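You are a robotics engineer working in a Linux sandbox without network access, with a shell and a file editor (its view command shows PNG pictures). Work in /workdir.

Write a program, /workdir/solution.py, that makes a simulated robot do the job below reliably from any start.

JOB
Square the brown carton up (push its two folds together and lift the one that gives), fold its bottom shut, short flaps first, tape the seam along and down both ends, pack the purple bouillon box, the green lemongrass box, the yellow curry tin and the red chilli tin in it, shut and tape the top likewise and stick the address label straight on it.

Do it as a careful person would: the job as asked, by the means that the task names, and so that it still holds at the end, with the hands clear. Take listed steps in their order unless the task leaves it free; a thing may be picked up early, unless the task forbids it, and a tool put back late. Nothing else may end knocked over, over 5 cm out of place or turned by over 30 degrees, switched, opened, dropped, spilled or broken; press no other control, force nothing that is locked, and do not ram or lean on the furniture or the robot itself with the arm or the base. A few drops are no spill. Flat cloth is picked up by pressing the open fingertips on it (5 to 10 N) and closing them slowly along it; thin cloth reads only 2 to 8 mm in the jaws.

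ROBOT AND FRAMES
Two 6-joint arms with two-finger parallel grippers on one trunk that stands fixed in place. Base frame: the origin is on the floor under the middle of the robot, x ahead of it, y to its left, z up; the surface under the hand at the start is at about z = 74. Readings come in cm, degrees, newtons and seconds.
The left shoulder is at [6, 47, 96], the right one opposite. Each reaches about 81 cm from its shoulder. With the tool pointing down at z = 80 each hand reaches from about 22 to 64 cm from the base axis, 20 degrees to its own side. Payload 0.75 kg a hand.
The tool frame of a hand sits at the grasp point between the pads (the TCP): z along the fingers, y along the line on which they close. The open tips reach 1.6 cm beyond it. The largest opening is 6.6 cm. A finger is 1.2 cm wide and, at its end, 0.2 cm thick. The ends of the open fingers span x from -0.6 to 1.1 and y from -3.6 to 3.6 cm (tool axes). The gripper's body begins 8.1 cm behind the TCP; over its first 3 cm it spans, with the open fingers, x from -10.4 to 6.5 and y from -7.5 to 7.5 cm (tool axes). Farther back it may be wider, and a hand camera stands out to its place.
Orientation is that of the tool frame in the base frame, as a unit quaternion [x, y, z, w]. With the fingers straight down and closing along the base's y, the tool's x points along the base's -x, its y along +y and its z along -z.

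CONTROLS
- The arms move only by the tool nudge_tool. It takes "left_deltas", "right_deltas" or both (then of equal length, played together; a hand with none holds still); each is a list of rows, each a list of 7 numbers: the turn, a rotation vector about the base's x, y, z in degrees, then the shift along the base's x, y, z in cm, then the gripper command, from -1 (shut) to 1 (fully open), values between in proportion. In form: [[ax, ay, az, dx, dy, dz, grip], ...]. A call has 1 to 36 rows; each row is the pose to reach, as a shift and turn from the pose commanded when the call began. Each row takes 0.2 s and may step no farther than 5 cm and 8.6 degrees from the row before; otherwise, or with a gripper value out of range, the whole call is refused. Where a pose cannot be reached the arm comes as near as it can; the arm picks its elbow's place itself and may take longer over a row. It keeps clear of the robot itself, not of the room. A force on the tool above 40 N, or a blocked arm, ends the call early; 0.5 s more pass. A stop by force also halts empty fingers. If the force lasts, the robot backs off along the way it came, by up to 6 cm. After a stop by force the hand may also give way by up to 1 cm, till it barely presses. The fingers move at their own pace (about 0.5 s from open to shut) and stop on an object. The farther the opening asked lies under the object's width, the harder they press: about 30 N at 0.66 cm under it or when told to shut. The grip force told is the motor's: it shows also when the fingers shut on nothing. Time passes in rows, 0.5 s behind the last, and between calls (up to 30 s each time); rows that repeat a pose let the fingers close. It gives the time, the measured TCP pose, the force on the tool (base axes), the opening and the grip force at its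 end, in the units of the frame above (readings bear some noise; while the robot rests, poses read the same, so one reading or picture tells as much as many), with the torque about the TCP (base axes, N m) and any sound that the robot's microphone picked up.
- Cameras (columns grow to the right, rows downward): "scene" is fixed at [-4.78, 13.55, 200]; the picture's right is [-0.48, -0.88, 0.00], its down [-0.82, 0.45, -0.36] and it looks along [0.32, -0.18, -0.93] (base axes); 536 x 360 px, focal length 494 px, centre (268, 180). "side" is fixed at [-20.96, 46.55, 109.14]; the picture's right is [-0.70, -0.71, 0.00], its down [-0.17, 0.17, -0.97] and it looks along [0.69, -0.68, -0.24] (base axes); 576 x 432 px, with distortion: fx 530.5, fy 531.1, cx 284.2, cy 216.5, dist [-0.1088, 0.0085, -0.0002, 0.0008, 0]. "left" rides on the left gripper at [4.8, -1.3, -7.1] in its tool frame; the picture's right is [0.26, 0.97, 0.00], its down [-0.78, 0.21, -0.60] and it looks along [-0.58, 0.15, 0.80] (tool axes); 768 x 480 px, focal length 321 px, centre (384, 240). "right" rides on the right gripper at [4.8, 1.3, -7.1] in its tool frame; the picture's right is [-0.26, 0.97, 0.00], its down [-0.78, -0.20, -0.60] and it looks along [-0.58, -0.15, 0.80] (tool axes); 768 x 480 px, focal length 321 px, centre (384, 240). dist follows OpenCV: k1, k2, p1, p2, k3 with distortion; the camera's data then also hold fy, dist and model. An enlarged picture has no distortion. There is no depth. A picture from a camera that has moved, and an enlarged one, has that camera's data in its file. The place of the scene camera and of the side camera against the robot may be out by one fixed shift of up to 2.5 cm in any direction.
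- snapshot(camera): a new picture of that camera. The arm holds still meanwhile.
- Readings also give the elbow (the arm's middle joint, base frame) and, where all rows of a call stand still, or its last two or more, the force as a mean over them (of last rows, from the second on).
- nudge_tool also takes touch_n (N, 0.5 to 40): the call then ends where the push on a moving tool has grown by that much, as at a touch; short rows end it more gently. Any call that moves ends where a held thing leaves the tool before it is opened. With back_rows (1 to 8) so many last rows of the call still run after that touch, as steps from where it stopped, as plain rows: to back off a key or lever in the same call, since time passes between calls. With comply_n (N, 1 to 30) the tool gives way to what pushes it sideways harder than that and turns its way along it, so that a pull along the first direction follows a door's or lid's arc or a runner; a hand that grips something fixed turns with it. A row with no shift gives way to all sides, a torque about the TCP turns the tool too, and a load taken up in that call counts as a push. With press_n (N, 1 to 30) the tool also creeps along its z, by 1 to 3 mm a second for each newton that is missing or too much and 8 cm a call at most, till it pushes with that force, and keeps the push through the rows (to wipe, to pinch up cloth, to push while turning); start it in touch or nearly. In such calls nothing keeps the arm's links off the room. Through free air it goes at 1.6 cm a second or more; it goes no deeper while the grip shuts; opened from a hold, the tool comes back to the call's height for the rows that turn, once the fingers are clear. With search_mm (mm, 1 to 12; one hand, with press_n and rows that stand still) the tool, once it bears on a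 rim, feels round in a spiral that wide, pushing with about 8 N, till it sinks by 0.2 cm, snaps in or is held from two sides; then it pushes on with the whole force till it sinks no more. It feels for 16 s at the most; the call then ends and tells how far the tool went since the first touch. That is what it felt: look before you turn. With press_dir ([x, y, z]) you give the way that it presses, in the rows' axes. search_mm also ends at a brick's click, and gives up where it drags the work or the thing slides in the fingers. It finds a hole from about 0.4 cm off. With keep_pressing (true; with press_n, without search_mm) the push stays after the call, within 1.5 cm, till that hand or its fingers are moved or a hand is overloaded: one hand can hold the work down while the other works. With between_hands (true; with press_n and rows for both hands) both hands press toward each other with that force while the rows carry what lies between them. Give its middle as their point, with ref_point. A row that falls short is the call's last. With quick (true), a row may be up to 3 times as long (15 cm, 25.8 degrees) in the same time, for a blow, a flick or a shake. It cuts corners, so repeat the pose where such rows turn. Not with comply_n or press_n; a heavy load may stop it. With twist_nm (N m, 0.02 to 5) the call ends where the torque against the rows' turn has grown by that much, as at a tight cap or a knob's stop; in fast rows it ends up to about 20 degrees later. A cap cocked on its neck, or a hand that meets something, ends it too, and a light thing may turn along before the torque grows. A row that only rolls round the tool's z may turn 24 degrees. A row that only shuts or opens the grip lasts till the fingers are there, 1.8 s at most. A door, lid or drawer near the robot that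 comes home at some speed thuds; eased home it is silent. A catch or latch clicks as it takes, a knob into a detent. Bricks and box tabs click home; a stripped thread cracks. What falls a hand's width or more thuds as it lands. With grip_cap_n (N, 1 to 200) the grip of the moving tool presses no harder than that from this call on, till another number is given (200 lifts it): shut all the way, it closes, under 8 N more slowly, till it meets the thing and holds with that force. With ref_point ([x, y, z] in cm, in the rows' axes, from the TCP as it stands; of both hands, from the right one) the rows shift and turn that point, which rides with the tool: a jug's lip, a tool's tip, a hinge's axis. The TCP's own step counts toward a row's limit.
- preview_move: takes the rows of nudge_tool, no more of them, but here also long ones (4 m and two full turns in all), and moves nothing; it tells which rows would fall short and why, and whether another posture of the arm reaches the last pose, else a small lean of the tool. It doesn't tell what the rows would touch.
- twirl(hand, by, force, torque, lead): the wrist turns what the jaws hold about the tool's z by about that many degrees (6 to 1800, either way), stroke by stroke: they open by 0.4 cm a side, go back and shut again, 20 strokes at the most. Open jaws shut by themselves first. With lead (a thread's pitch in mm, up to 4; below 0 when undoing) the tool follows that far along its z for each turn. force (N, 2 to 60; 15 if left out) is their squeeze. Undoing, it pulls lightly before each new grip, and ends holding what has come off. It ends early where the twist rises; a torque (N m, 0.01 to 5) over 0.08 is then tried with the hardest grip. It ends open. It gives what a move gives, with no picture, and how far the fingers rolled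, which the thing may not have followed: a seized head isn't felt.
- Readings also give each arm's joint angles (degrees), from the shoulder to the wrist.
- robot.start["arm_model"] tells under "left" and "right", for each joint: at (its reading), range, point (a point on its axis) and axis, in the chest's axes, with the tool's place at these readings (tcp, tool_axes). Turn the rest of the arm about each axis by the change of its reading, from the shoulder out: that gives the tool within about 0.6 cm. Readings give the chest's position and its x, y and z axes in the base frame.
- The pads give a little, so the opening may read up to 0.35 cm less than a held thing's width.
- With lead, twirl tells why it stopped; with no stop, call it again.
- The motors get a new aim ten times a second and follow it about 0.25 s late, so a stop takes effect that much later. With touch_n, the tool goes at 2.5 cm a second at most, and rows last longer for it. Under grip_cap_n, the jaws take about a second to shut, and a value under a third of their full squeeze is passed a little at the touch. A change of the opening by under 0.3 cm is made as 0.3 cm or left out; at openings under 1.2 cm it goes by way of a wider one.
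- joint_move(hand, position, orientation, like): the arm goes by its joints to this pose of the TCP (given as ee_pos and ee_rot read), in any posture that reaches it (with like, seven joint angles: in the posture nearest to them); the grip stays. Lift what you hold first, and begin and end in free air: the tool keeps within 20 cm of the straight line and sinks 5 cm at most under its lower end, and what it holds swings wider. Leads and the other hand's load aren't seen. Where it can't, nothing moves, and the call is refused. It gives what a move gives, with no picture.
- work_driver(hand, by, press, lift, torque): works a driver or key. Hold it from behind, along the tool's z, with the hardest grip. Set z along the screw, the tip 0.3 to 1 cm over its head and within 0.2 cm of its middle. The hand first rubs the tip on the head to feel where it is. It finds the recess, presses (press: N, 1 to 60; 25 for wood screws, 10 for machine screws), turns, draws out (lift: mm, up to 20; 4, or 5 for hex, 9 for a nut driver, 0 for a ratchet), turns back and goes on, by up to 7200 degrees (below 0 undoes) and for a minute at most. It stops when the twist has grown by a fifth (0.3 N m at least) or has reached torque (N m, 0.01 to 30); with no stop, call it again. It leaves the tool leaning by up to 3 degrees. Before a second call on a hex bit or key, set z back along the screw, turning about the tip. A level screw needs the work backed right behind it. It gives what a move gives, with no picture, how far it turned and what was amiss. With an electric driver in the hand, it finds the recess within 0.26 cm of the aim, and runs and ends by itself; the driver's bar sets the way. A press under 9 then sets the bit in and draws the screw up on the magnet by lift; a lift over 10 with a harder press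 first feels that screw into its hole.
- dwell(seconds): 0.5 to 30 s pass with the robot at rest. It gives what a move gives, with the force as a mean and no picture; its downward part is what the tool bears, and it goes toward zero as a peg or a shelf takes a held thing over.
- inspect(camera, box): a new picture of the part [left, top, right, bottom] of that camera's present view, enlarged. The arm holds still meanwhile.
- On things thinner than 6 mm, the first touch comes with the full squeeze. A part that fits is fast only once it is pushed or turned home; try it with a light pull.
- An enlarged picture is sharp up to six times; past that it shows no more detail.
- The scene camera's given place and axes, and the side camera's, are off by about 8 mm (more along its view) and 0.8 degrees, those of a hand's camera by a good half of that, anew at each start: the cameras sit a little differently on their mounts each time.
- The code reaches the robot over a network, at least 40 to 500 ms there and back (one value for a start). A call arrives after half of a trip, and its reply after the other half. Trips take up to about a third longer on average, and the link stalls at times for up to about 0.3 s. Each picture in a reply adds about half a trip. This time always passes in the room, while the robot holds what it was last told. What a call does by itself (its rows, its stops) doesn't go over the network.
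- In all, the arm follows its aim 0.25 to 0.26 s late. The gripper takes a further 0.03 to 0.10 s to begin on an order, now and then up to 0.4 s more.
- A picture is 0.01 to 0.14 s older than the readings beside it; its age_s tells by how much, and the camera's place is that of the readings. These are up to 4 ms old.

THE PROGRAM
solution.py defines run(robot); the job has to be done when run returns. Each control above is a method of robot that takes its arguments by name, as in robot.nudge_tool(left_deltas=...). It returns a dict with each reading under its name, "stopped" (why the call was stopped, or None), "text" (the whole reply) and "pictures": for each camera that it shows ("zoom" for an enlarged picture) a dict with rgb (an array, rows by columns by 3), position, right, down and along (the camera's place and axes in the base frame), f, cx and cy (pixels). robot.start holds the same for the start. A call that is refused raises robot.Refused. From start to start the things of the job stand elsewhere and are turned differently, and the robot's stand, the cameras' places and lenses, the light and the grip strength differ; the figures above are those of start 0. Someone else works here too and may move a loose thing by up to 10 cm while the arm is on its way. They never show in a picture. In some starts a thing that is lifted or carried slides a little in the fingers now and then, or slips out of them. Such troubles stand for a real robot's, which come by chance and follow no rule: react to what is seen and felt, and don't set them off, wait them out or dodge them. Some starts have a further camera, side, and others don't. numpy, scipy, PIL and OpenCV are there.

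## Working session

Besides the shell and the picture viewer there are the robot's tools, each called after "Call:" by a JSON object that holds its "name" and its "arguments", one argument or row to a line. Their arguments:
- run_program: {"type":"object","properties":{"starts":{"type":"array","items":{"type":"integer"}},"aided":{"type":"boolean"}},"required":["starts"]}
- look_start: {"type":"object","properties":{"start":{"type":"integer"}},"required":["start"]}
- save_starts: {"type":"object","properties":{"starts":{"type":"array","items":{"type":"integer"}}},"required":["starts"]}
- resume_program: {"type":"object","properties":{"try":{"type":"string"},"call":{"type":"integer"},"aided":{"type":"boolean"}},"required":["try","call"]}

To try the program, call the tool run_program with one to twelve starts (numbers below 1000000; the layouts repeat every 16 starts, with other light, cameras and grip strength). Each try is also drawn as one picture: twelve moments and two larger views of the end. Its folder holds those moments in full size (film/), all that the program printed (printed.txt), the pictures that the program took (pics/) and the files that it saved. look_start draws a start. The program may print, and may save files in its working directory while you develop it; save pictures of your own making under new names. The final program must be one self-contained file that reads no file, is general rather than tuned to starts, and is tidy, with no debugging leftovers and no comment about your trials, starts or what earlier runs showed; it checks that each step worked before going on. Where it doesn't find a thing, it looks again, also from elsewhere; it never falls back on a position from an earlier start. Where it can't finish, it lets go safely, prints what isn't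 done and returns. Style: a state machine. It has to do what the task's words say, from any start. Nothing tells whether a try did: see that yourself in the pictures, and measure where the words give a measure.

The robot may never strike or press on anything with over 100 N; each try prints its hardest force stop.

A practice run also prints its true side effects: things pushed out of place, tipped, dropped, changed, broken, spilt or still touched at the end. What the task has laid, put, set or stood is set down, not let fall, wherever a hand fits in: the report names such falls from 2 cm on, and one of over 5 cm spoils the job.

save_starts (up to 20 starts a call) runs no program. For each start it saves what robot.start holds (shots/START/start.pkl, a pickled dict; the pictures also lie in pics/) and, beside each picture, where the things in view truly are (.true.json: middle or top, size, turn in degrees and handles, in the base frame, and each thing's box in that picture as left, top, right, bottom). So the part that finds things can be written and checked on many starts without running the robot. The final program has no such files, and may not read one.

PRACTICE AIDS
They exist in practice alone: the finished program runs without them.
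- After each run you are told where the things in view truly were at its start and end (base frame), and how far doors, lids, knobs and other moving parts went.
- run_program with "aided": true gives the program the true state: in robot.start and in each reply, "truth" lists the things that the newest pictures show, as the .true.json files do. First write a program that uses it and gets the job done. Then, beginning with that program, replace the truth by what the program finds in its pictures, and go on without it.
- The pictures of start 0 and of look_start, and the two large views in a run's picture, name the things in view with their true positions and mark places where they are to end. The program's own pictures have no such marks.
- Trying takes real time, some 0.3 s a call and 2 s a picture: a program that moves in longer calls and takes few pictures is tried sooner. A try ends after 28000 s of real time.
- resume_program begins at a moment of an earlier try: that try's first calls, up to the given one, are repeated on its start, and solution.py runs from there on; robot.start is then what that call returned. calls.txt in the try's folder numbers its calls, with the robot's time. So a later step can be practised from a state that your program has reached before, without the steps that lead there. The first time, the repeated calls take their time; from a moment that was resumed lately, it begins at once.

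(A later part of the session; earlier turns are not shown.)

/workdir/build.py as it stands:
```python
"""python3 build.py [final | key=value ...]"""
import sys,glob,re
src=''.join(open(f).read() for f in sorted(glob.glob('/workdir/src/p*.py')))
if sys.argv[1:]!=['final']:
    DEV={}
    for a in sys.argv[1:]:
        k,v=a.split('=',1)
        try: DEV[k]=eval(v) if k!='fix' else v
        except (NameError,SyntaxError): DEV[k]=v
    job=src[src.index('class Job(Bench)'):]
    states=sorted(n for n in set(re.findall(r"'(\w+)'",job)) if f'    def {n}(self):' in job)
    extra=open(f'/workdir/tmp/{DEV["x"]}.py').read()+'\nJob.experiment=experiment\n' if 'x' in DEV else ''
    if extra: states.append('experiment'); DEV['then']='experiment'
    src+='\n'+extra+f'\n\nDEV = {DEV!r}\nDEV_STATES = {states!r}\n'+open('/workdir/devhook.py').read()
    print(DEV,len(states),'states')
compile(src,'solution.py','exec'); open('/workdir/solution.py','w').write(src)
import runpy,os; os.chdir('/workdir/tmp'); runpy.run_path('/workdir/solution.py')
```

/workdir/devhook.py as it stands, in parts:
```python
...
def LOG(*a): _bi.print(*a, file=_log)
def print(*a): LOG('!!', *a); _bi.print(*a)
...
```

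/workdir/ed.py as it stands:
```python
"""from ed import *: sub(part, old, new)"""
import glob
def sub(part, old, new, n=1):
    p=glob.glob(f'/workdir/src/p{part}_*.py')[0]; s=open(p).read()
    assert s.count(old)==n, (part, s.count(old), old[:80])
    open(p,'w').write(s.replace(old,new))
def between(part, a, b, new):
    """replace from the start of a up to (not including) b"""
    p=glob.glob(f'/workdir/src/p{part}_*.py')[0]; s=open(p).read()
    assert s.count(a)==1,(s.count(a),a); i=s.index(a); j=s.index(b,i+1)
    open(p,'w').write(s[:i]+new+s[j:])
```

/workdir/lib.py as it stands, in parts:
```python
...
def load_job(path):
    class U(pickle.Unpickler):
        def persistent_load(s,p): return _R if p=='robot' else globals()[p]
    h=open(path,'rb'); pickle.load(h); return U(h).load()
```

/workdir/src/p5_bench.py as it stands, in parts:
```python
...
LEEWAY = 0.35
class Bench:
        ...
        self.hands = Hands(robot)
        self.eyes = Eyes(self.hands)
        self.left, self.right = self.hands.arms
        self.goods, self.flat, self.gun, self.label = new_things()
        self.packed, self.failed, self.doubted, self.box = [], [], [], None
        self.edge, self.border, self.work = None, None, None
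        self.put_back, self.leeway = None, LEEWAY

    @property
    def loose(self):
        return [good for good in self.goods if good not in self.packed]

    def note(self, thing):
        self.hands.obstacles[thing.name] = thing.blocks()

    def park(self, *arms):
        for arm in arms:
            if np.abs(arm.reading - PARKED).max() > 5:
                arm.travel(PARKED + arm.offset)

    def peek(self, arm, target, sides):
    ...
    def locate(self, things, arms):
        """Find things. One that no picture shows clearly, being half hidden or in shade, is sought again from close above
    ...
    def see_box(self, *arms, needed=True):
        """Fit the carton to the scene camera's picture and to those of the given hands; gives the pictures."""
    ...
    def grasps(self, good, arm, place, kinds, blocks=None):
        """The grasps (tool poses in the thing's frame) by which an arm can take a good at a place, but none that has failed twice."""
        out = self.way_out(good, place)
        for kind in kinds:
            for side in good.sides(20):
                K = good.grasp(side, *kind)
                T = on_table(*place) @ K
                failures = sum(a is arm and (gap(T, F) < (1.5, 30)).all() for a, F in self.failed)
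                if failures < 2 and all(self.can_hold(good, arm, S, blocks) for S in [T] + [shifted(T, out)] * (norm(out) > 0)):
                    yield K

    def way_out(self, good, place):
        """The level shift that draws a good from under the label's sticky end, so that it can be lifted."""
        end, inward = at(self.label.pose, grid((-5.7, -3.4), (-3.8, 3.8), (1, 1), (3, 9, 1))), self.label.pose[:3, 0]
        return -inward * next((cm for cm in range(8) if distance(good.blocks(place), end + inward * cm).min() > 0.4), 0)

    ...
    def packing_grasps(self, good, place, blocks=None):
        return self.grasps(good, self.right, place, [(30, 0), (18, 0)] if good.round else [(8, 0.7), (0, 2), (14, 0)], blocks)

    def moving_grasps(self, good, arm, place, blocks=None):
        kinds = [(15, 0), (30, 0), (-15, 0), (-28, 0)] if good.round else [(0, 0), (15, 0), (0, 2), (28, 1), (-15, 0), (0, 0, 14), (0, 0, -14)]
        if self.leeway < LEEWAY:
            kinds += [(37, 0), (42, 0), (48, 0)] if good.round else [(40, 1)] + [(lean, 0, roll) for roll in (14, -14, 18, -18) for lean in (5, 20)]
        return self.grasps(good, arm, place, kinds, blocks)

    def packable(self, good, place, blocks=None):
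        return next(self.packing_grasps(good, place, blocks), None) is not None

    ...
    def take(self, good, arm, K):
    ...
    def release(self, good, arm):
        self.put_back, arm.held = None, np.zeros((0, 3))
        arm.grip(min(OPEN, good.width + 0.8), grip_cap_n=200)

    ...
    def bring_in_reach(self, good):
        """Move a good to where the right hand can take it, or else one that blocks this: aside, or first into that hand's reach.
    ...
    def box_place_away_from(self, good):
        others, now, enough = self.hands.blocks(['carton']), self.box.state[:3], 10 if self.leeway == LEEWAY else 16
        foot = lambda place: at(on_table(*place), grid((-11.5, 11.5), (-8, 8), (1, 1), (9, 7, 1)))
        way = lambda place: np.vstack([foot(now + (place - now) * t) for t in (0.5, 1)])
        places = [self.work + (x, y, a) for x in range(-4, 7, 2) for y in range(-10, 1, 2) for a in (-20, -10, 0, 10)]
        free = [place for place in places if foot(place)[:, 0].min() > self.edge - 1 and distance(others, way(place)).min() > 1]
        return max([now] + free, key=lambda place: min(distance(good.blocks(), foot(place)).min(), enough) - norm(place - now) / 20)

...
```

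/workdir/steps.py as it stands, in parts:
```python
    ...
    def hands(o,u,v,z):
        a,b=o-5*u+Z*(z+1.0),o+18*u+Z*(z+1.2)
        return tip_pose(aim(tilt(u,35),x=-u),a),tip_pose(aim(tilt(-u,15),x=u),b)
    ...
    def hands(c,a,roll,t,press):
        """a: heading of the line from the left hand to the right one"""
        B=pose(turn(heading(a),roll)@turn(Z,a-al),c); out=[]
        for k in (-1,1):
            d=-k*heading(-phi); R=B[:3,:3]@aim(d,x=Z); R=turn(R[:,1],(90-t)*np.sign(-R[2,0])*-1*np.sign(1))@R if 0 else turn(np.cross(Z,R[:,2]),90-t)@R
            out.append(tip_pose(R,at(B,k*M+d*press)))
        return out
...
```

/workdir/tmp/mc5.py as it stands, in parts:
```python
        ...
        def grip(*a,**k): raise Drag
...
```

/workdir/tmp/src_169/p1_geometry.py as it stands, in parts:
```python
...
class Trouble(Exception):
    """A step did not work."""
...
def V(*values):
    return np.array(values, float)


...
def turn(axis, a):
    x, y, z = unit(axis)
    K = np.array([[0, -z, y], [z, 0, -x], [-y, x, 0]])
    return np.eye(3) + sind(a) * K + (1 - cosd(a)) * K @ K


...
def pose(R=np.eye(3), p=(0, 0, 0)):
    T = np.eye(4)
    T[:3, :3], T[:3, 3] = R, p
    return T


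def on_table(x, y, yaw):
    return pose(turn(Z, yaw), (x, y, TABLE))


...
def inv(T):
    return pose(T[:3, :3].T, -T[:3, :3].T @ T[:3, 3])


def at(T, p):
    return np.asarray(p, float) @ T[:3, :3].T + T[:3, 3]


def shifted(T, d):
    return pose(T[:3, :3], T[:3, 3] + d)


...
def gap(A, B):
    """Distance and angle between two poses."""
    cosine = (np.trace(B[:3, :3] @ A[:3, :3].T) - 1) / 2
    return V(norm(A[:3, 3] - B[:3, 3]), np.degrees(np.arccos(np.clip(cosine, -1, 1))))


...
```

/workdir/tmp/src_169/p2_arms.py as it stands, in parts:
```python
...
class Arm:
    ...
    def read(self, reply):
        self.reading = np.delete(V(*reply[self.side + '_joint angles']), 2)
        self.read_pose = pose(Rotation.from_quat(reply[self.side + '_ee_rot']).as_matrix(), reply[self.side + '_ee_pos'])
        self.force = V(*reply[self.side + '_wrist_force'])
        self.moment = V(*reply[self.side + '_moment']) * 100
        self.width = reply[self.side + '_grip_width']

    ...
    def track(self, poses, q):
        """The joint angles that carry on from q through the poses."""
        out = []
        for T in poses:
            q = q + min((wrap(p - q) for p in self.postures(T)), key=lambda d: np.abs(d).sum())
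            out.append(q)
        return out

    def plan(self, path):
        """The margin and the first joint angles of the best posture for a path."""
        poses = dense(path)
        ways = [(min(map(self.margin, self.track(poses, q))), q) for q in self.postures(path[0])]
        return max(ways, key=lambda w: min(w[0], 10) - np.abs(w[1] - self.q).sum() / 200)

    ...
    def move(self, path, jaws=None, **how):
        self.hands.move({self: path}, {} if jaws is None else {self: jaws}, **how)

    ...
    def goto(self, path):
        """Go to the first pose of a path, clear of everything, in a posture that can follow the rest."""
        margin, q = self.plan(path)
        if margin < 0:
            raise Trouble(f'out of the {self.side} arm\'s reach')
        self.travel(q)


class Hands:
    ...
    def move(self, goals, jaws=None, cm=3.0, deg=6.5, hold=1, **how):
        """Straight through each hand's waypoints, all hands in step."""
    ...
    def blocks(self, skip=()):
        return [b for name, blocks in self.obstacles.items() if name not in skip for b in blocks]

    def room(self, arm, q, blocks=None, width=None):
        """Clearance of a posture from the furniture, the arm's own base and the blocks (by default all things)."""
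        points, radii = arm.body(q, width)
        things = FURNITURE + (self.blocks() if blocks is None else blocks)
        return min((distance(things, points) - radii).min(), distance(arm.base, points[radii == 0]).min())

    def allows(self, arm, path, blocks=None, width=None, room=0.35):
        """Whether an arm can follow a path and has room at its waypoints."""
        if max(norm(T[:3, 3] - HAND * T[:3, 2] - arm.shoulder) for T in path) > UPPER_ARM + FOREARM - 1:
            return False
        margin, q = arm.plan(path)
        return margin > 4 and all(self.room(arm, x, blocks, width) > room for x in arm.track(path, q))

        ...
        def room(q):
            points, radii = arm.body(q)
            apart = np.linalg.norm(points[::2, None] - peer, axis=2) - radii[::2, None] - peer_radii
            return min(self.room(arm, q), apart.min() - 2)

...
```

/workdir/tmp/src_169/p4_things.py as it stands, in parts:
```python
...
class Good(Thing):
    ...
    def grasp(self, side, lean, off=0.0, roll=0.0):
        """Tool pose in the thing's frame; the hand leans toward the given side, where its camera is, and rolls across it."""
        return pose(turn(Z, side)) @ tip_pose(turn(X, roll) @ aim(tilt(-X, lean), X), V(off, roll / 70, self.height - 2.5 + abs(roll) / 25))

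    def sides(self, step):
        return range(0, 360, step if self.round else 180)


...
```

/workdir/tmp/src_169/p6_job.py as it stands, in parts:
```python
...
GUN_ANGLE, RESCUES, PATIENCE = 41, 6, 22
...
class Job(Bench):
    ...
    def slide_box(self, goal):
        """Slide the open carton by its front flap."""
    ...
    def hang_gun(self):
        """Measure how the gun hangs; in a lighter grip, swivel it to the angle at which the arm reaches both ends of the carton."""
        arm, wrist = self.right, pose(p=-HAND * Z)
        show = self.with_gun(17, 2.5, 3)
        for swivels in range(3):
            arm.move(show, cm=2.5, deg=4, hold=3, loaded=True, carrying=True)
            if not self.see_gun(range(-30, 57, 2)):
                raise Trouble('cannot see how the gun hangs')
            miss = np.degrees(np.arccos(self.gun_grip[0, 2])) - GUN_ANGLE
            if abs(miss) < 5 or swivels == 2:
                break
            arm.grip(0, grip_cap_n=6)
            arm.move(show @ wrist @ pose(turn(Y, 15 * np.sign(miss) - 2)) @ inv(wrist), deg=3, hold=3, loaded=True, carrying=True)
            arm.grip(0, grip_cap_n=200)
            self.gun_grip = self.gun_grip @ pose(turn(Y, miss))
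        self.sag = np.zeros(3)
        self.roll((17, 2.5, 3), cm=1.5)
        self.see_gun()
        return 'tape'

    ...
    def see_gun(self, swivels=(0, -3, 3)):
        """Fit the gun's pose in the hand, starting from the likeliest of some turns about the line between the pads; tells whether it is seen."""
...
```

```bash
cd /workdir; sed -n '275,303p;811,836p;1000,1016p' runs/170_start210/log.txt | cut -c1-170; R=runs/170_start210; python3 mont.py 4 420 $R/f210_053_0.jpg $R/f210_053_1.jpg $R/f619_125_0.jpg $R/f619_125_1.jpg $R/f662_132_0.jpg $R/f662_132_1.jpg $R/f748_146_0.jpg $R/f748_146_1.jpg; grep -n 'def likeliest' -A22 src/p3_vision.py; for d in runs/170_* runs/166_* runs/165_* runs/154_*; do echo -n "$(basename $d): "; grep -A6 '^== hang_gun' $d/log.txt | grep 'fit .* tape' | awk '{printf "%s/%s/%s  ", $5,$12,$NF}'; echo; done
```

```text
== fetch_gun at call 196 t 347 cpu 10
199 347s views:1139<fetch_gun:1853 snaps scene
200 347s confirm:1150<fetch_gun:1853 inspe scene
    fit 200_051 red share 0.95 n 126 x[45.9 -48.9 -6.5] sd 0.06 | tin [46.4, 19.6, 75.8] -160.0 t0
201 351s fetch_gun:1861 nudge R1 tip[32.5 -69.8 104.7] lag[0.1 0 0.1] a0 F[0 -0 -3] w6.60
202 355s fetch_gun:1862 joint R0 tip[40.3 -50.3 84 ] q[-5 11 118 -0 52 -172]
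203 355s sight:1177<fetch_gun:1863 snaps right
    fit 203_052 red share 0.94 n 96 x[45.8 -49.2 -6.6] sd 0.07 | tin [46.4, 19.6, 75.8] -160.0 t0 | gun [46.1, -48.7, 76.9] -6.0 t0
204 358s fetch_gun:1864 nudge R7 tip[40.9 -50.5 75.4] lag[-0 0 0] a0 F[2 -0 3] w6.60
205 360s fetch_gun:1865 nudge R2 tip[40.7 -50.5 75.2] lag[0.2 0 0.2] a1 F[-1 0 2] w2.24
206 368s fetch_gun:1871 nudge R36 tip[51.2 -31.9 112.7] lag[-0 0.1 0.9] a2 F[11 1 0] w2.18
207 369s fetch_gun:1871 nudge R3 tip[54.1 -28 112.4] lag[0 0.1 0.7] a2 F[1 0 -1] w2.18
== hang_gun at call 207 t 369 cpu 11
208 372s hang_gun:1880 nudge R7 tip[56.4 -25.7 111.5] lag[-0.1 0.1 0.9] a1 F[-9 -4 -9] w2.18
209 372s see_gun:1908<hang_gun:1881 snaps left
210 372s see_gun:1908<hang_gun:1881 inspe scene
    fit 210_053 tape share 0.41 n 72 x[0.6 0.1 0.6 -0.3 13.2 0.6] sd 0.17 roll [56.4 -30.3 103.9] roller [50.3 -28.8 93.6] | gun [56.1, -28.6, 107.2] -119.0 t76
211 374s hang_gun:1886 nudge R2 tip[56.4 -25.7 111.6] lag[-0.1 0.1 0.8] a1 F[-6 -2 -6] w2.18
212 377s hang_gun:1887 nudge R8 tip[54.2 -28.9 108.9] lag[-0.2 0 0.8] a1 F[4 1 -2] w2.18
213 378s hang_gun:1888 nudge R2 tip[53.9 -28.9 108.8] lag[0 0.1 0.9] a2 F[-6 -1 -7] w2.18
214 380s hang_gun:1880 nudge R7 tip[56.4 -25.8 111.4] lag[-0 0.2 1 ] a2 F[-2 -0 -4] w2.18
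215 380s see_gun:1908<hang_gun:1881 snaps left
216 380s see_gun:1908<hang_gun:1881 inspe scene
    fit 216_054 tape share 0.50 n 81 x[0.4 -0.1 -0.1 -0.9 -1.3 -0.1] sd 0.23 roll [57.5 -28.9 103.1] roller [52.9 -25.4 92.6] | gun [56.7, -27.8, 106.5] -37.0 t90
217 383s roll:1921<hang_gun:1891 nudge R2 tip[56.4 -25.4 112.5] lag[0 0.1 0.9] a1 F[-10 -2 -10] w2.18
218 383s see_gun:1908<hang_gun:1892 snaps left
219 383s see_gun:1908<hang_gun:1892 inspe scene
    fit 219_055 tape share 0.54 n 89 x[0.2 -0.5 0.2 -1.5 -0.3 0.4] sd 0.18 roll [57.9 -28.9 104.1] roller [53.2 -25.5 93.6] | gun [56.8, -27.6, 107.8] -46.0 t89
== tape at call 217 t 383 cpu 11
== fetch_gun at call 605 t 1043 cpu 35
608 1043s views:1139<fetch_gun:1853 snaps scene
609 1043s confirm:1150<fetch_gun:1853 inspe scene
    fit 609_123 red share 0.91 n 120 x[46. -49.7 -12.6] sd 0.06 | tin [38.4, -16.1, 79.9] -79.0 t0
610 1047s fetch_gun:1861 nudge R1 tip[32.4 -69.5 104.4] lag[0 -0 -0.2] a0 F[2 -3 -0] w6.57
611 1050s fetch_gun:1862 joint R0 tip[40.4 -50.5 84 ] q[-6 11 118 0 52 -173]
612 1050s sight:1177<fetch_gun:1863 snaps right
    fit 612_124 red share 0.93 n 81 x[46.2 -50.1 -12.5] sd 0.14 | tin [38.4, -16.1, 79.9] -79.0 t0 | gun [46.3, -49.5, 76.9] -12.0 t0
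613 1053s fetch_gun:1864 nudge R7 tip[40.8 -50.6 75.3] lag[0.3 -0.2 0.1] a1 F[-2 -0 2] w6.57
614 1055s fetch_gun:1865 nudge R2 tip[41 -50.7 75.2] lag[0.2 -0.1 0.2] a0 F[1 -0 3] w2.18
615 1063s fetch_gun:1871 nudge R36 tip[50.6 -32 108.2] lag[0.4 0 0.2] a1 F[9 2 -2] w2.18
616 1064s fetch_gun:1871 nudge R3 tip[53.6 -27.8 104.9] lag[0.3 -0.1 0.8] a1 F[0 -0 0] w2.18
== hang_gun at call 616 t 1064 cpu 36
617 1067s hang_gun:1880 nudge R7 tip[56 -25.8 104.2] lag[0.2 -0.1 0.8] a1 F[-9 -3 -7] w2.18
618 1067s see_gun:1908<hang_gun:1881 snaps left
619 1067s see_gun:1908<hang_gun:1881 inspe scene
    fit 619_125 tape share 0.00 n 0 x[0. 0. 0. 0. -10. 0.] sd 0.50 roll [58.2 -27.8 97.1] roller [55.2 -22.9 86.6] | gun [54.0, -30.2, 102.3] -129.0 t41
    hang_gun:1882
620 1067s inspe scene
621 1067s snaps left
622 1067s snaps right
      truth front[45.7 -7.9 79.2] yaw -41.0 tilt 90 mid[ 40.9 -13.9  79.2] b90 f90 l92 r94 sq87
!! hang_gun: cannot see how the gun hangs
623 1078s lay_gun:2029<let_go:1422 nudge R34 tip[44.7 -51.5 98 ] lag[0.3 -0.2 0.4] a1 F[1 -0 -0] w2.18
624 1083s lay_gun:2030<let_go:1422 nudge R20 tip[40.7 -50.6 77.2] lag[0.4 -0.2 0.2] a1 F[-7 1 -1] w2.18
625 1084s lay_gun:2031<let_go:1422 nudge R2 tip[41 -50.7 77 ] lag[0.2 -0.1 0.1] a0 F[-0 -0 0] w2.18
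== hang_gun at call 745 t 1317 cpu 53
746 1320s hang_gun:1880 nudge R7 tip[55.8 -25.7 104.4] lag[0.2 -0.1 0.7] a1 F[-9 -3 -7] w2.18
747 1320s see_gun:1908<hang_gun:1881 snaps left
748 1320s see_gun:1908<hang_gun:1881 inspe scene
    fit 748_146 tape share 0.21 n 40 x[0.3 0.2 0.5 -0.4 33.6 0. ] sd 0.18 roll [53.6 -32.1 98.3] roller [45.5 -32.6 89.5] | gun [54.3, -29.6, 101.2] -128.0 t55
749 1322s hang_gun:1886 nudge R2 tip[55.7 -25.7 104.3] lag[0.2 -0.2 0.8] a1 F[-5 -2 -5] w2.18
750 1325s hang_gun:1887 nudge R8 tip[53.2 -28.7 101.8] lag[0.1 -0.2 0.5] a1 F[-7 -2 -5] w2.18
751 1326s hang_gun:1888 nudge R2 tip[53.3 -28.7 101.8] lag[0 -0.2 0.5] a1 F[-4 -1 -4] w2.18
752 1328s hang_gun:1880 nudge R7 tip[55.7 -25.8 104.4] lag[0.2 -0.1 0.7] a1 F[-7 -2 -5] w2.18
753 1328s see_gun:1908<hang_gun:1881 snaps left
754 1328s see_gun:1908<hang_gun:1881 inspe scene
    fit 754_147 tape share 0.49 n 77 x[1. 0. 0.2 -0.1 -1.5 -0.2] sd 0.20 roll [56.7 -28.9 96. ] roller [52.6 -25.2 85.3] | gun [56.0, -27.8, 99.4] -28.0 t91
755 1331s roll:1921<hang_gun:1891 nudge R2 tip[55.9 -25.8 105.5] lag[0.2 -0.1 0.8] a1 F[-10 -2 -8] w2.18
756 1331s see_gun:1908<hang_gun:1892 snaps left
757 1331s see_gun:1908<hang_gun:1892 inspe scene
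    fit 757_148 tape share 0.52 n 91 x[0.4 -0.2 0.2 -0.6 -0.4 0.2] sd 0.20 roll [56.9 -29.1 96.7] roller [52.7 -25.4 86. ] | gun [56.1, -27.9, 100.5] -50.0 t90
== tape at call 755 t 1331 cpu 53
190:def likeliest(views, colour, model, options):
191-    """The option whose silhouette covers the most of a colour and the least of anything else."""
192-    images = [((view.tint(colour) - 0.45) * (1 - view.hidden(colour)))[::2, ::2] for view in views]
193-
194-    def score(x):
195-        solids, total = model(x), 0.0
196-        for view, evidence in zip(views, images):
197-            cover = np.zeros(evidence.shape, np.uint8)
198-            for uv, _ in view.outlines(view.local(solids)).values():
199-                cv2.fillConvexPoly(cover, np.round(uv * 4).astype(np.int32), 1, cv2.LINE_8, 3)
200-            total += float(np.sum(evidence * cover))
201-        return total
202-    return max(options, key=score)
203-
204-
205-def coverage(view, points, aside):
206-    """The share of the points that are browner or glossier than the card on both sides; 0 if too few are visible."""
207-    seen = points[view.shows(points) & view.shows(points + aside) & view.shows(points - aside)]
208-    if len(seen) < 0.7 * len(points):
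209-        return 0.0
210-    more = lambda image: np.minimum(*[sample(image, view.pixel(seen)) - sample(image, view.pixel(seen + d)) for d in (aside, -aside)])
211-    return float(np.mean(more(view.chroma).clip(0) + more(np.log(view.light)).clip(0) > 0.09))
212-
170_start194: 0.51/-2.7/t91  0.57/-2.1/t91  
170_start205: 0.38/39.6/t50  0.57/0.9/t89  
170_start206: 0.48/10.3/t79  0.30/19.1/t72  
170_start207: 0.49/-1.7/t91  0.44/-2.3/t91  
170_start208: 0.43/-4.6/t93  0.45/-6.4/t95  
170_start209: 0.41/40.7/t48  0.43/14.7/t75  
170_start210: 0.41/13.2/t76  0.00/-10./t41  0.01/-11.4/t45  0.00/-12./t41  0.21/33.6/t55  
170_start211: 0.47/0./t89  0.50/9.5/t79  
170_start212: 0.39/6.5/t82  0.57/3.5/t86  
170_start213: 0.49/10.5/t79  0.29/45.3/t40  
166_start175: 0.34/20.5/t70  0.56/8.1/t81  
166_start176: 0.47/0.2/t90  0.48/0.3/t89  
166_start180: 0.36/16.9/t73  0.50/-2.7/t92  
166_start182: 0.30/18.6/t71  0.41/5.8/t84  
166_start183: 0.22/28.7/t58  0.28/44.1/t44  0.26/22.2/t68  0.43/17./t72  
166_start185: 0.62/-2.8/t92  0.65/-2.1/t91  
166_start186: 0.39/22.6/t67  0.50/9.1/t81  
166_start187: 0.43/16.6/t73  0.54/-1.2/t91  
166_start188: 0.39/32.7/t56  0.41/45.7/t42  
166_start190: 0.36/-0./t89  0.48/0.2/t90  
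165_start173: 0.46/-0.5/t90  0.51/-0.7/t90  
165_start174: 0.60/8.4/t80  0.34/26.2/t63  
165_start175: 
165_start176: 0.38/8.9/t80  0.52/-0.4/t90  
165_start177: 0.31/23.7/t65  0.51/13.4/t76  
165_start178: 0.47/-0.1/t89  0.43/0.3/t88  
165_start179: 0.38/42.7/t45  0.32/43.2/t44  
165_start181: 0.54/-2.6/t92  0.44/-1.9/t91  
165_start183: 
165_start184: 0.33/11.8/t77  0.56/5.4/t84  
165_start185: 0.60/-2.8/t92  
165_start189: 0.36/-1.3/t90  0.53/-1.3/t91  
154_*: grep: runs/154_*/log.txt: No such file or directory
```

View /workdir/tmp/m.png

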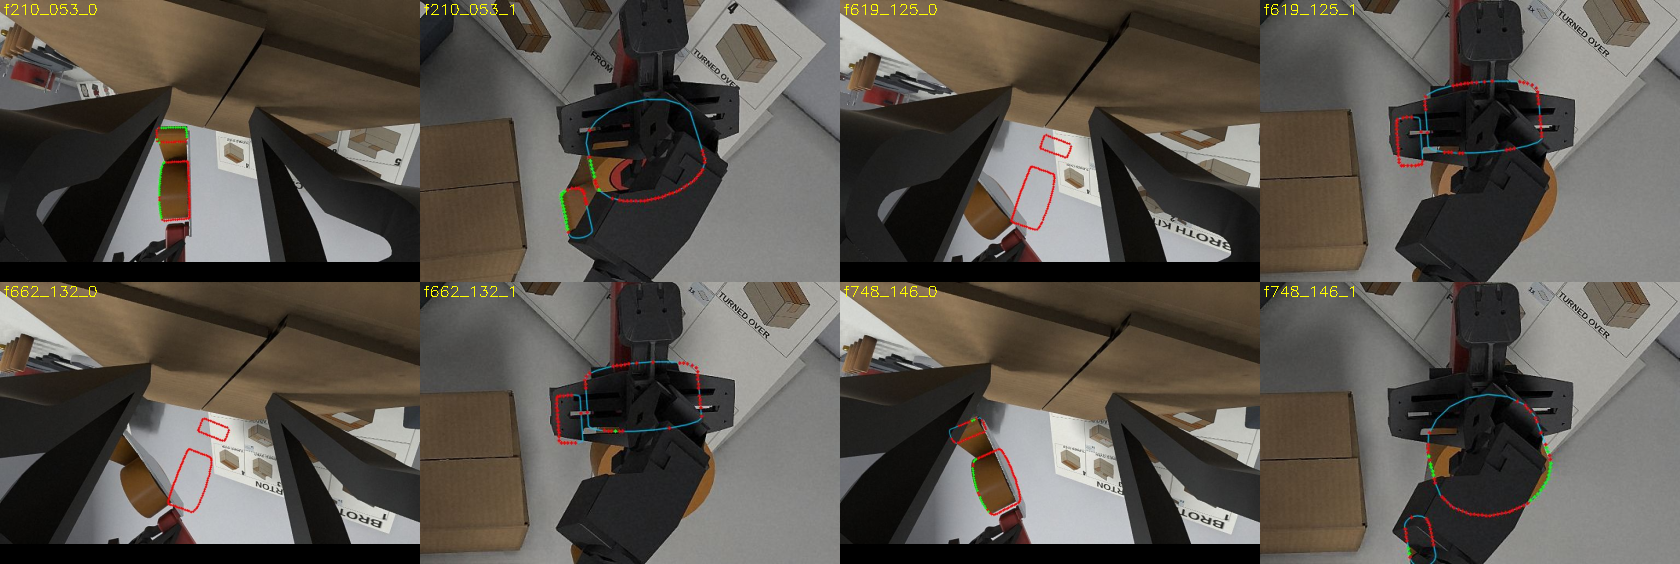

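```bash
cd /workdir; python3 - <<'E'
from ed import *
sub(6,'''        """Measure how the gun hangs; in a lighter grip, swivel it to the angle at which the arm reaches both ends of the carton."""
''','''        """Measure how the gun hangs; in a lighter grip, swivel it to the angle at which the arm reaches both ends of the carton.
        Until it has swung down, the left hand's finger may hide it."""
''')
sub(6,'''            if not self.see_gun(range(-30, 57, 2)):
                raise Trouble('cannot see how the gun hangs')
            miss = np.degrees(np.arccos(self.gun_grip[0, 2])) - GUN_ANGLE
            if abs(miss) < 5 or swivels == 2:
                break
            arm.grip(0, grip_cap_n=6)
            arm.move(show @ wrist @ pose(turn(Y, 15 * np.sign(miss) - 2)) @ inv(wrist)''','''            seen = self.see_gun(range(-30, 57, 2))
            if swivels and not seen:
                raise Trouble('cannot see how the gun hangs')
            miss = np.degrees(np.arccos(self.gun_grip[0, 2])) - GUN_ANGLE
            if (seen and abs(miss) < 5) or swivels == 2:
                break
            arm.grip(0, grip_cap_n=6)
            arm.move(show @ wrist @ pose(turn(Y, -17 if miss <= -5 else 13)) @ inv(wrist)''')
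E
grep '^!!\|^==' runs/170_start194/log.txt | grep 'pack\|short'; grep -n 'fit .* yellow' runs/170_start194/log.txt | tail -8 | cut -c1-150
grep -B12 -A3 '^!! pack' runs/170_start205/log.txt | grep 'fit\|!!' | cut -c1-150
```

```text
== short_flaps at call 144 t 228 cpu 7
== pack at call 327 t 551 cpu 16
== pack at call 351 t 584 cpu 19
== pack at call 385 t 630 cpu 20
== pack at call 409 t 666 cpu 24
== pack at call 443 t 716 cpu 25
== pack at call 466 t 748 cpu 26
== pack at call 497 t 792 cpu 28
== pack at call 519 t 823 cpu 29
== short_flaps at call 550 t 867 cpu 30
!! The carton is packed, taped and labelled.
489:    fit 357_078 yellow share 0.90 n 53 x[44.8 10.4 -0. ] sd 0.07 | tin [44.5, 10.6, 75.9] -79.0 t0 | pot [26.2, 48.5, 75.8] -90.0 t0
534:    fit 392_085 yellow share 0.86 n 51 x[44.8 10.4 -0. ] sd 0.08 | tin [44.5, 10.6, 75.9] -79.0 t0 | pot [26.2, 48.5, 75.8] -90.0 t0
563:    fit 414_090 yellow share 0.93 n 55 x[44.8 10.4 -0. ] sd 0.07 | tin [44.5, 10.6, 75.9] -79.0 t0 | pot [26.2, 48.5, 75.8] -90.0 t0
607:    fit 449_096 yellow share 0.92 n 56 x[44.8 10.4 -0. ] sd 0.07 | tin [44.5, 10.6, 75.9] -79.0 t0 | pot [26.2, 48.5, 75.8] -90.0 t0
614:    fit 454_098 yellow share 0.87 n 45 x[44.8 10.5 -0. ] sd 0.07 | tin [44.5, 10.6, 75.9] -79.0 t0
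634:    fit 470_100 yellow share 0.95 n 56 x[39.9 11.8 -0. ] sd 0.07 | tin [39.6, 11.9, 75.9] -79.0 t0 | pot [26.2, 48.5, 75.8] -90.0 t0
643:    fit 477_102 yellow share 0.83 n 44 x[39.9 11.9 0. ] sd 0.09 | tin [39.6, 11.9, 75.9] -79.0 t0
667:    fit 498_104 yellow share 1.00 n 61 x[42.1 -11.9 0. ] sd 0.06 | tin [42.1, -11.8, 79.8] -10.0 t0
    fit 581_129 green share 0.11 n 9 x[30.2 -30.1 89.9] sd 0.23 | box [32.7, -36.6, 75.7] -90.0 t0
    fit 582_130 green share 0.11 n 15 x[30.2 -30.4 90.3] sd 0.17 | box [32.7, -36.6, 75.7] -90.0 t0
!! pack: the green lemongrass box is not where it was
    fit 629_140 green share 0.74 n 58 x[32.3 -33.8 89.8] sd 0.45 | box [32.7, -36.6, 75.7] -90.0 t0
    fit 630_141 green share 0.46 n 66 x[32.3 -34.2 89.8] sd 0.09 | box [32.7, -36.6, 75.7] -90.0 t0
!! pack: the green lemongrass box is not where it was
```

```bash
cd /workdir; cat > tmp/x194.py <<'E'
def experiment(self):
    good, arm, goal = self.loose[0], self.right, V(48.5, 6.1, 0)
    self.park(self.left, self.right); self.see_box(); self.locate(self.loose, self.hands.arms)
    self.slide_box(self.work + (-4, -6, 0)); self.park(arm)
    if not self.packable(good, good.place):
        self.bring_in_reach(good); self.locate(self.loose, self.hands.arms)
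    K2 = next(self.packing_grasps(good, goal))
    K = min(self.packing_grasps(good, good.place), key=lambda K: abs(K[2, 2] - K2[2, 2]) * 1000 + gap(K, K2)[1])
    self.take(good, arm, K)
    out, T = self.way_out(good, goal), on_table(*goal) @ K2
    LOG('out', out, K[2, 2], K2[2, 2])
    arm.goto([shifted(T, out + Z * 6), T])
    arm.move([shifted(T, out + Z * 0.7), shifted(T, Z * 0.7), T], cm=1, loaded=True)
    self.release(good, arm)
    good.place = goal; self.note(good)
    arm.move([shifted(T, out + Z), shifted(T, out + Z * 8)], cm=1, loaded=True)
    self.park(arm); self.see_box()
    self.slide_box(V(40.4, -13.8, -46))
    return 'pack'
E
python3 build.py src=170_start194 call=443 x=x194 stop=long_flaps troubles=6
```

```text
{'src': '170_start194', 'call': 443, 'x': 'x194', 'stop': 'long_flaps', 'troubles': 6, 'then': 'experiment'} 21 states
```

Call:
{"name": "resume_program", "arguments": {
  "try": "170_start194",
  "call": 443,
  "aided": true
}}

```text
start 194: the program ran to its end; ended at 768 s after 38 calls; force stops 0; side effects: none; picture: runs/171_start194/film.png
truly, at the start (base frame, cm): brown carton middle [41.9, -12.9, 74.2], turned -96.0 degrees; purple bouillon box middle [27.1, 11.5, 75.6], turned -2.0 degrees; brown carton inside top [37.4, -12.4, 81.8], turned -96.0 degrees; green lemongrass box middle [29.8, 23.0, 75.7], turned 155.0 degrees; yellow curry tin middle [44.5, 10.6, 75.9], turned -79.0 degrees; red chilli tin middle [46.4, 19.6, 75.8], turned -160.0 degrees; address label middle [55.1, 8.5, 81.5], turned -84.0 degrees; brown carton left bottom flap middle [33.8, -8.4, 74.8], turned to 0.0 degrees (shut 90.0, open 0.0); brown carton front bottom flap middle [33.0, -11.9, 74.2], turned to 0.0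 degrees (shut 90.0, open 0.0); brown carton left wall middle [42.3, -9.4, 74.8], turned to 2.0 degrees (shut 90.0, open 0.0); brown carton back bottom flap middle [31.4, -26.8, 75.1], turned to 0.0 degrees (shut 90.0, open 0.0); brown carton right bottom flap middle [31.4, -30.3, 74.4], turned to -0.0 degrees (shut 90.0, open 0.0); brown carton back wall middle [40.2, -27.8, 75.1], turned to 178.0 degrees (shut 90.0, open 0.0); brown carton left top flap middle [50.7, -10.3, 74.8], turned to 0.0 degrees (shut 90.0, open 0.0); brown carton front top flap middle [50.7, -13.8, 74.2], turned to 0.0 degrees (shut 90.0, open 0.0); blue toothpick holder middle [26.2, 33.5, 76.9], turned -90.0 degrees
truly, at the end (base frame, cm): brown carton middle [41.5, -15.2, 79.2], turned -46.0 degrees; purple bouillon box middle [38.6, -18.0, 76.3], turned -43.0 degrees; brown carton inside top [35.9, -20.5, 74.8], turned -46.0 degrees; green lemongrass box middle [33.4, -23.0, 76.4], turned -46.0 degrees; yellow curry tin middle [44.2, 9.1, 75.9], turned -40.0 degrees; red chilli tin middle [46.4, 19.6, 75.8], turned -160.0 degrees; address label middle [55.1, 8.5, 81.5], turned -84.0 degrees; wooden leg middle [36.1, -80.0, 78.0], turned -90.0 degrees; green dip pot middle [26.2, 57.2, 75.8], turned -90.0 degrees; broth cup lid middle [33.4, 53.0, 75.4], turned -90.0 degrees; thumb nut middle [35.6, -85.7, 74.6], turned -90.0 degrees; steel drip dish middle [49.6, -63.5, 75.0], turned -90.0 degrees; brass flame cover middle [28.1, -88.8, 74.9], turned -90.0 degrees; yellow dip pot middle [26.2, 48.5, 75.8], turned -90.0 degrees; black support ring middle [50.1, -79.5, 74.5], turned -90.0 degrees; red tape gun middle [46.1, -49.4, 76.9], turned -12.0 degrees
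truly, parts that move: brown carton left bottom flap turns from 90 (shut) to 0 (open) degrees: 0 at the start, 0 to 156.7 on the way, 90 at the end; brown carton front bottom flap turns from 90 (shut) to 0 (open) degrees: 0 at the start, 0 to 90.4 on the way, 90.2 at the end; brown carton left wall turns from 90 (shut) to 0 (open) degrees: 2 at the start, 2 to 135 on the way, 87.4 at the end; brown carton back bottom flap turns from 90 (shut) to 0 (open) degrees: 0 at the start, -29.2 to 90.5 on the way, 90.3 at the end; brown carton right bottom flap turns from 90 (shut) to 0 (open) degrees: -0 at the start, -0.1 to 157.5 on the way, 90 at the end; brown carton back wall turns from 90 (shut) to 0 (open) degrees: 178 at the start, 45 to 178 on the way, 92.6 at the end; brown carton left top flap turns from 90 (shut) to 0 (open) degrees: 0 at the start, 0 to 0 on the way, -0 at the end; brown carton front top flap turns from 90 (shut) to 0 (open) degrees: 0 at the start, -53.2 to 8.2 on the way, -24.8 at the end
Traceback (most recent call last):
  File "solution.py", line 2553, in run
    try: job.run(state)
         ~~~~~~~^^^^^^^
  File "solution.py", line 1395, in run
    state = getattr(self, state)()
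  File "solution.py", line 2530, in g
    try: return f(self)
                ~^^^^^^
  File "solution.py", line 2389, in experiment
    K2 = next(self.packing_grasps(good, goal))
StopIteration
```

```bash
cd /workdir; cut -c1-150 runs/171_start194/log.txt | sed -n '18,58p'; python3 - <<'E'
s=open('tmp/x194.py').read()
s=s.replace("V(48.5, 6.1, 0)","V(*at(self.label.pose, (-7.0, -1.7, 0))[:2], 0)").replace("    K2 = next(self.packing_grasps(good, goal))\n","    for self.leeway in (0.35, 0.15, 0, -0.3):\n        K2 = next(self.packing_grasps(good, goal), None); LOG(self.leeway, goal, self.label.place, K2 is not None)\n        if K2 is not None: break\n    self.leeway = LEEWAY\n")
open('tmp/x194.py','w').write(s)
E
cat > tmp/c194c.py <<'E'
from lib import *
J=load_job(glob.glob('runs/171_start194/job_*')[0] if glob.glob('runs/171_start194/job_*') else glob.glob('runs/170_start194/job_71*_pack.pkl')[0])
g=J.loose[0]; print(J.label.place,J.work,J.box.state)
J.box.state[:3]=35.9,-20.5,-46; J.note(J.box)
g.place=V(*at(J.label.pose,(-7,-1.7,0))[:2],0); out=J.way_out(g,g.place); print(g.place,out)
for name,bl in (('label',J.label.blocks()),('carton',J.box.blocks())):
  for lean in (18,30):
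    row=''
    for side in range(160,250,10):
        T=g.pose@g.grasp(side,lean); path=[shifted(T,Z*6),T,shifted(T,out),shifted(T,out+Z*6)]; arm=J.right
        if J.hands.allows(arm,path,[],6.9,-9): m,q=arm.plan(path); row+=f' {side}:{min(J.hands.room(arm,x,bl,6.9) for x in arm.track(path,q)):.1f}'
    print(name,lean,row)
E
PYTHONPATH=.:$PYTHONPATH python3 tmp/c194c.py
```

```text
453 728s pinch_flap:1668<experiment:2386 nudge R5 tip[34.7 -23.8 89.1] lag[0.1 0 -0.1] a0 F[2 0 3] w4.95 M[-10 9 12]
454 729s pinch_flap:1669<experiment:2386 nudge R2 tip[34.7 -23.8 88.9] lag[0.1 0 0 ] a0 F[1 -1 5] w0.24 M[-9 0 17]
455 731s slide_box:1679<experiment:2386 nudge R7 tip[31.2 -29.9 89.2] lag[-0.1 -0 -0.2] a1 F[7 1 -4] w0.24 M[-2 -10 -19]
456 734s slide_box:1681<experiment:2386 nudge R2 tip[31.2 -30 89.2] lag[-0.1 -0 -0.2] a1 F[1 -1 1] w3.04 M[-8 10 10]
457 735s slide_box:1682<experiment:2386 nudge R4 tip[28.8 -32.1 95.2] lag[0.1 -0 -0.3] a1 F[1 1 -3] w3.04 M[3 4 -3]
458 735s see_box:1185<experiment:2386 inspe scene
459 735s see_box:1185<experiment:2386 snaps right
    fit 459_005 card share 0.92 n 384 x[36.1 -20.7 -47.1 93.1 -27.4 0. -22.5 0. 89.9 90. 90. 90. ] sd 0.03
      truth front[41.5 -15.2 79.2] yaw -46.0 tilt 90 mid[36.1 -20.8 79.2] b-26 f-25 l-0 r-0 sq87
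460 738s park:1115<experiment:2386 joint R0 tip[32.5 -69.3 104.1] q[-40 -24 120 1 51 -3]
461 740s take:1266<experiment:2388 nudge L1 tip[33.4 69.6 105.2] lag[0.1 0.2 -0 ] a0 F[-1 -1 -3] w6.58
462 742s take:1267<experiment:2388 joint L0 tip[44.2 10.9 80.5] q[41 35 86 6 46 -23]
463 743s take:1268<experiment:2388 nudge L2 tip[44.7 10.5 79.6] lag[0.1 -0.1 0.2] a1 F[-4 2 2] w6.58
464 743s sight:1177<experiment:2388 snaps left
    fit 464_006 yellow share 0.88 n 46 x[44.8 10.5 -0. ] sd 0.07 | tin [44.5, 10.6, 75.9] -79.0 t0
465 745s take:1271<experiment:2388 nudge L2 tip[44.6 10.5 79.3] lag[0.2 0 0 ] a0 F[1 -1 4] w6.58
466 746s take:1272<experiment:2388 nudge L2 tip[44.8 10.4 79.3] lag[0.1 0.1 -0 ] a0 F[-2 3 2] w6.58
467 748s take:1276<experiment:2388 nudge L4 tip[44.8 10.5 76.7] lag[0.1 0.1 -0.1] a0 F[1 0 3] w6.58
468 749s take:1276<experiment:2388 nudge L3 tip[44.8 10.5 75.3] lag[0.2 0 -0.1] a0 F[0 -0 3] w6.58
469 752s take:1279<experiment:2388 nudge L4 tip[44.7 10.6 75.1] lag[0.2 0 0.1] a0 F[1 -2 3] w5.02
470 753s take:1288<experiment:2388 nudge L4 tip[44.8 10.5 80.9] lag[0.1 0 0.3] a1 F[1 -0 -6] w5.02
471 754s set_down:1303<experiment:2388 joint L0 tip[43.2 12 87.6] q[41 27 85 6 56 -22]
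472 756s set_down:1303<experiment:2388 joint L0 tip[45.2 7.9 96.2] q[44 19 85 3 45 20]
473 757s set_down:1303<experiment:2388 joint L0 tip[42.7 10.6 88.9] q[47 27 83 -7 58 30]
474 758s set_down:1303<experiment:2388 joint L0 tip[43.8 9.5 80.5] q[47 37 83 -9 49 32]
475 761s set_down:1305<experiment:2388 nudge L6 tip[44.2 9 75.5] lag[0.1 0 -0.2] a0 F[1 0 2] w5.02
476 762s release:1298<experiment:2388 nudge L2 tip[44.2 9 75.4] lag[0.2 0 -0.1] a0 F[0 -1 4] w6.03
477 764s set_down:1309<experiment:2388 nudge L4 tip[44.3 9 82.4] lag[0.1 0 -0.1] a0 F[-0 -1 -5] w6.03
478 766s park:1115<experiment:2388 joint L0 tip[33.5 69.9 105.1] q[-39 -24 120 -1 48 1]
479 766s views:1139<experiment:2388 snaps scene
480 766s confirm:1150<experiment:2388 inspe scene
    fit 480_007 yellow share 0.97 n 56 x[44.5 9. -0. ] sd 0.07 | tin [44.2, 9.1, 75.9] -40.0 t0 | pot [26.2, 48.5, 75.8] -90.0 t0
481 766s confirm:1150<experiment:2388 inspe scene
    fit 481_008 red share 0.89 n 47 x[46.8 19.4 -0. ] sd 0.07 | tin [46.4, 19.6, 75.8] -160.0 t0 | gun [46.1, -49.4, 76.9] -12.0 t0
Traceback (most recent call last):
  File "solution.py", line 2553, in run
    try: job.run(state)
         ~~~~~~~^^^^^^^
  File "solution.py", line 1395, in run
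    state = getattr(self, state)()
  File "solution.py", line 2530, in g
[55.3   8.22  5.67] [ 40.  -14.5 -46. ] [ 39.87 -14.34 -46.54  92.71 -23.99   0.   -23.89   0.    89.98  89.99  90.    90.  ]
[48.5   5.84  0.  ] [-1.99 -0.2  -0.  ]
label 18 
label 30  210:0.6 220:0.2 230:-0.2 240:-0.5
carton 18 
carton 30  210:1.0 220:0.9 230:1.0 240:1.0
```

```bash
cd /workdir; python3 - <<'E'
from ed import *
sub(5,'''    def note(self, thing):''','''    @property
    def cramped(self):
        return self.leeway < LEEWAY

    def note(self, thing):''')
sub(5,'for side in good.sides(20):','for side in good.sides(10 if self.cramped else 20):')
sub(5,'        if self.leeway < LEEWAY:\n            kinds','        if self.cramped:\n            kinds')
sub(5,'10 if self.leeway == LEEWAY else 16','16 if self.cramped else 10')
E
grep -n 'leeway\|cramped' src/*.py | cut -c1-160; python3 build.py src=170_start194 call=443 x=x194 stop=long_flaps troubles=6
```

```text
src/p5_bench.py:18:        self.put_back, self.leeway = None, LEEWAY
src/p5_bench.py:25:    def cramped(self):
src/p5_bench.py:26:        return self.leeway < LEEWAY
src/p5_bench.py:117:            for side in good.sides(10 if self.cramped else 20):
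src/p5_bench.py:130:        return self.hands.allows(arm, [shifted(T, Z * 6), T], blocks or self.hands.blocks([good.name]), good.width + 1.7, self.leeway)
src/p5_bench.py:137:        if self.cramped:
src/p5_bench.py:272:        others, now, enough = self.hands.blocks(['carton']), self.box.state[:3], 16 if self.cramped else 10
src/p5_bench.py:281:        self.leeway = max(0.0, self.leeway - 0.2)
{'src': '170_start194', 'call': 443, 'x': 'x194', 'stop': 'long_flaps', 'troubles': 6, 'then': 'experiment'} 21 states
```

Call:
{"name": "resume_program", "arguments": {
  "try": "170_start194",
  "call": 443,
  "aided": true
}}

```text
start 194: the program ran to its end; ended at 1050 s after 240 calls; force stops 0; side effects: none; picture: runs/172_start194/film.png
truly, at the start (base frame, cm): brown carton middle [41.9, -12.9, 74.2], turned -96.0 degrees; purple bouillon box middle [27.1, 11.5, 75.6], turned -2.0 degrees; brown carton inside top [37.4, -12.4, 81.8], turned -96.0 degrees; green lemongrass box middle [29.8, 23.0, 75.7], turned 155.0 degrees; yellow curry tin middle [44.5, 10.6, 75.9], turned -79.0 degrees; red chilli tin middle [46.4, 19.6, 75.8], turned -160.0 degrees; address label middle [55.1, 8.5, 81.5], turned -84.0 degrees; brown carton left bottom flap middle [33.8, -8.4, 74.8], turned to 0.0 degrees (shut 90.0, open 0.0); brown carton front bottom flap middle [33.0, -11.9, 74.2], turned to 0.0 degrees (shut 90.0, open 0.0); brown carton left wall middle [42.3, -9.4, 74.8], turned to 2.0 degrees (shut 90.0, open 0.0); brown carton back bottom flap middle [31.4, -26.8, 75.1], turned to 0.0 degrees (shut 90.0, open 0.0); brown carton right bottom flap middle [31.4, -30.3, 74.4], turned to -0.0 degrees (shut 90.0, open 0.0); brown carton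 back wall middle [40.2, -27.8, 75.1], turned to 178.0 degrees (shut 90.0, open 0.0); brown carton left top flap middle [50.7, -10.3, 74.8], turned to 0.0 degrees (shut 90.0, open 0.0); brown carton front top flap middle [50.7, -13.8, 74.2], turned to 0.0 degrees (shut 90.0, open 0.0); blue toothpick holder middle [26.2, 33.5, 76.9], turned -90.0 degrees
truly, at the end (base frame, cm): brown carton middle [44.6, -9.2, 79.2], turned -45.0 degrees; purple bouillon box middle [41.7, -11.9, 76.3], turned -42.0 degrees; brown carton inside top [39.2, -14.6, 74.8], turned -45.0 degrees; green lemongrass box middle [36.7, -17.2, 76.4], turned -45.0 degrees; yellow curry tin middle [43.2, -11.7, 79.8], turned -135.0 degrees; red chilli tin middle [36.7, -16.7, 79.9], turned 165.0 degrees; address label middle [55.1, 8.5, 81.5], turned -84.0 degrees; brown carton right top flap middle [44.5, -20.2, 83.5], turned to 95.5 degrees (shut 90.0, open 0.0); brown carton left top flap middle [34.3, -9.5, 83.7], turned to 92.6 degrees (shut 90.0, open 0.0); brown carton right wall middle [47.3, -22.7, 79.2], turned to 87.4 degrees (shut 90.0, open 0.0); brown carton left wall middle [31.4, -7.0, 79.2], turned to 87.4 degrees (shut 90.0, open 0.0); brown carton back top flap middle [33.0, -21.7, 87.7], turned to -26.4 degrees (shut 90.0, open 0.0); brown carton front top flap middle [45.7, -8.0, 87.8], turned to -24.8 degrees (shut 90.0, open 0.0); brown carton right bottom flap middle [44.5, -20.1, 74.6], turned to 89.8 degrees (shut 90.0, open 0.0); brown carton back wall middle [34.2, -20.5, 79.2], turned to 92.6 degrees (shut 90.0, open 0.0); brown carton left bottom flap middle [34.3, -9.5, 74.6], turned to 89.8 degrees (shut 90.0, open 0.0)
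truly, parts that move: brown carton left bottom flap turns from 90 (shut) to 0 (open) degrees: 0 at the start, 0 to 90 on the way, 89.8 at the end; brown carton front bottom flap turns from 90 (shut) to 0 (open) degrees: 0 at the start, 0 to 90.2 on the way, 90.1 at the end; brown carton left wall turns from 90 (shut) to 0 (open) degrees: 2 at the start, 2 to 87.4 on the way, 87.4 at the end; brown carton back bottom flap turns from 90 (shut) to 0 (open) degrees: 0 at the start, 0 to 90.3 on the way, 90.1 at the end; brown carton right bottom flap turns from 90 (shut) to 0 (open) degrees: -0 at the start, -0 to 90 on the way, 89.8 at the end; brown carton back wall turns from 90 (shut) to 0 (open) degrees: 178 at the start, 92.6 to 178 on the way, 92.6 at the end; brown carton left top flap turns from 90 (shut) to 0 (open) degrees: 0 at the start, 0 to 156.6 on the way, 92.6 at the end; brown carton front top flap turns from 90 (shut) to 0 (open) degrees: 0 at the start, -24.8 to 0 on the way, -24.8 at the end
pack: no way to get at the yellow curry tin
```

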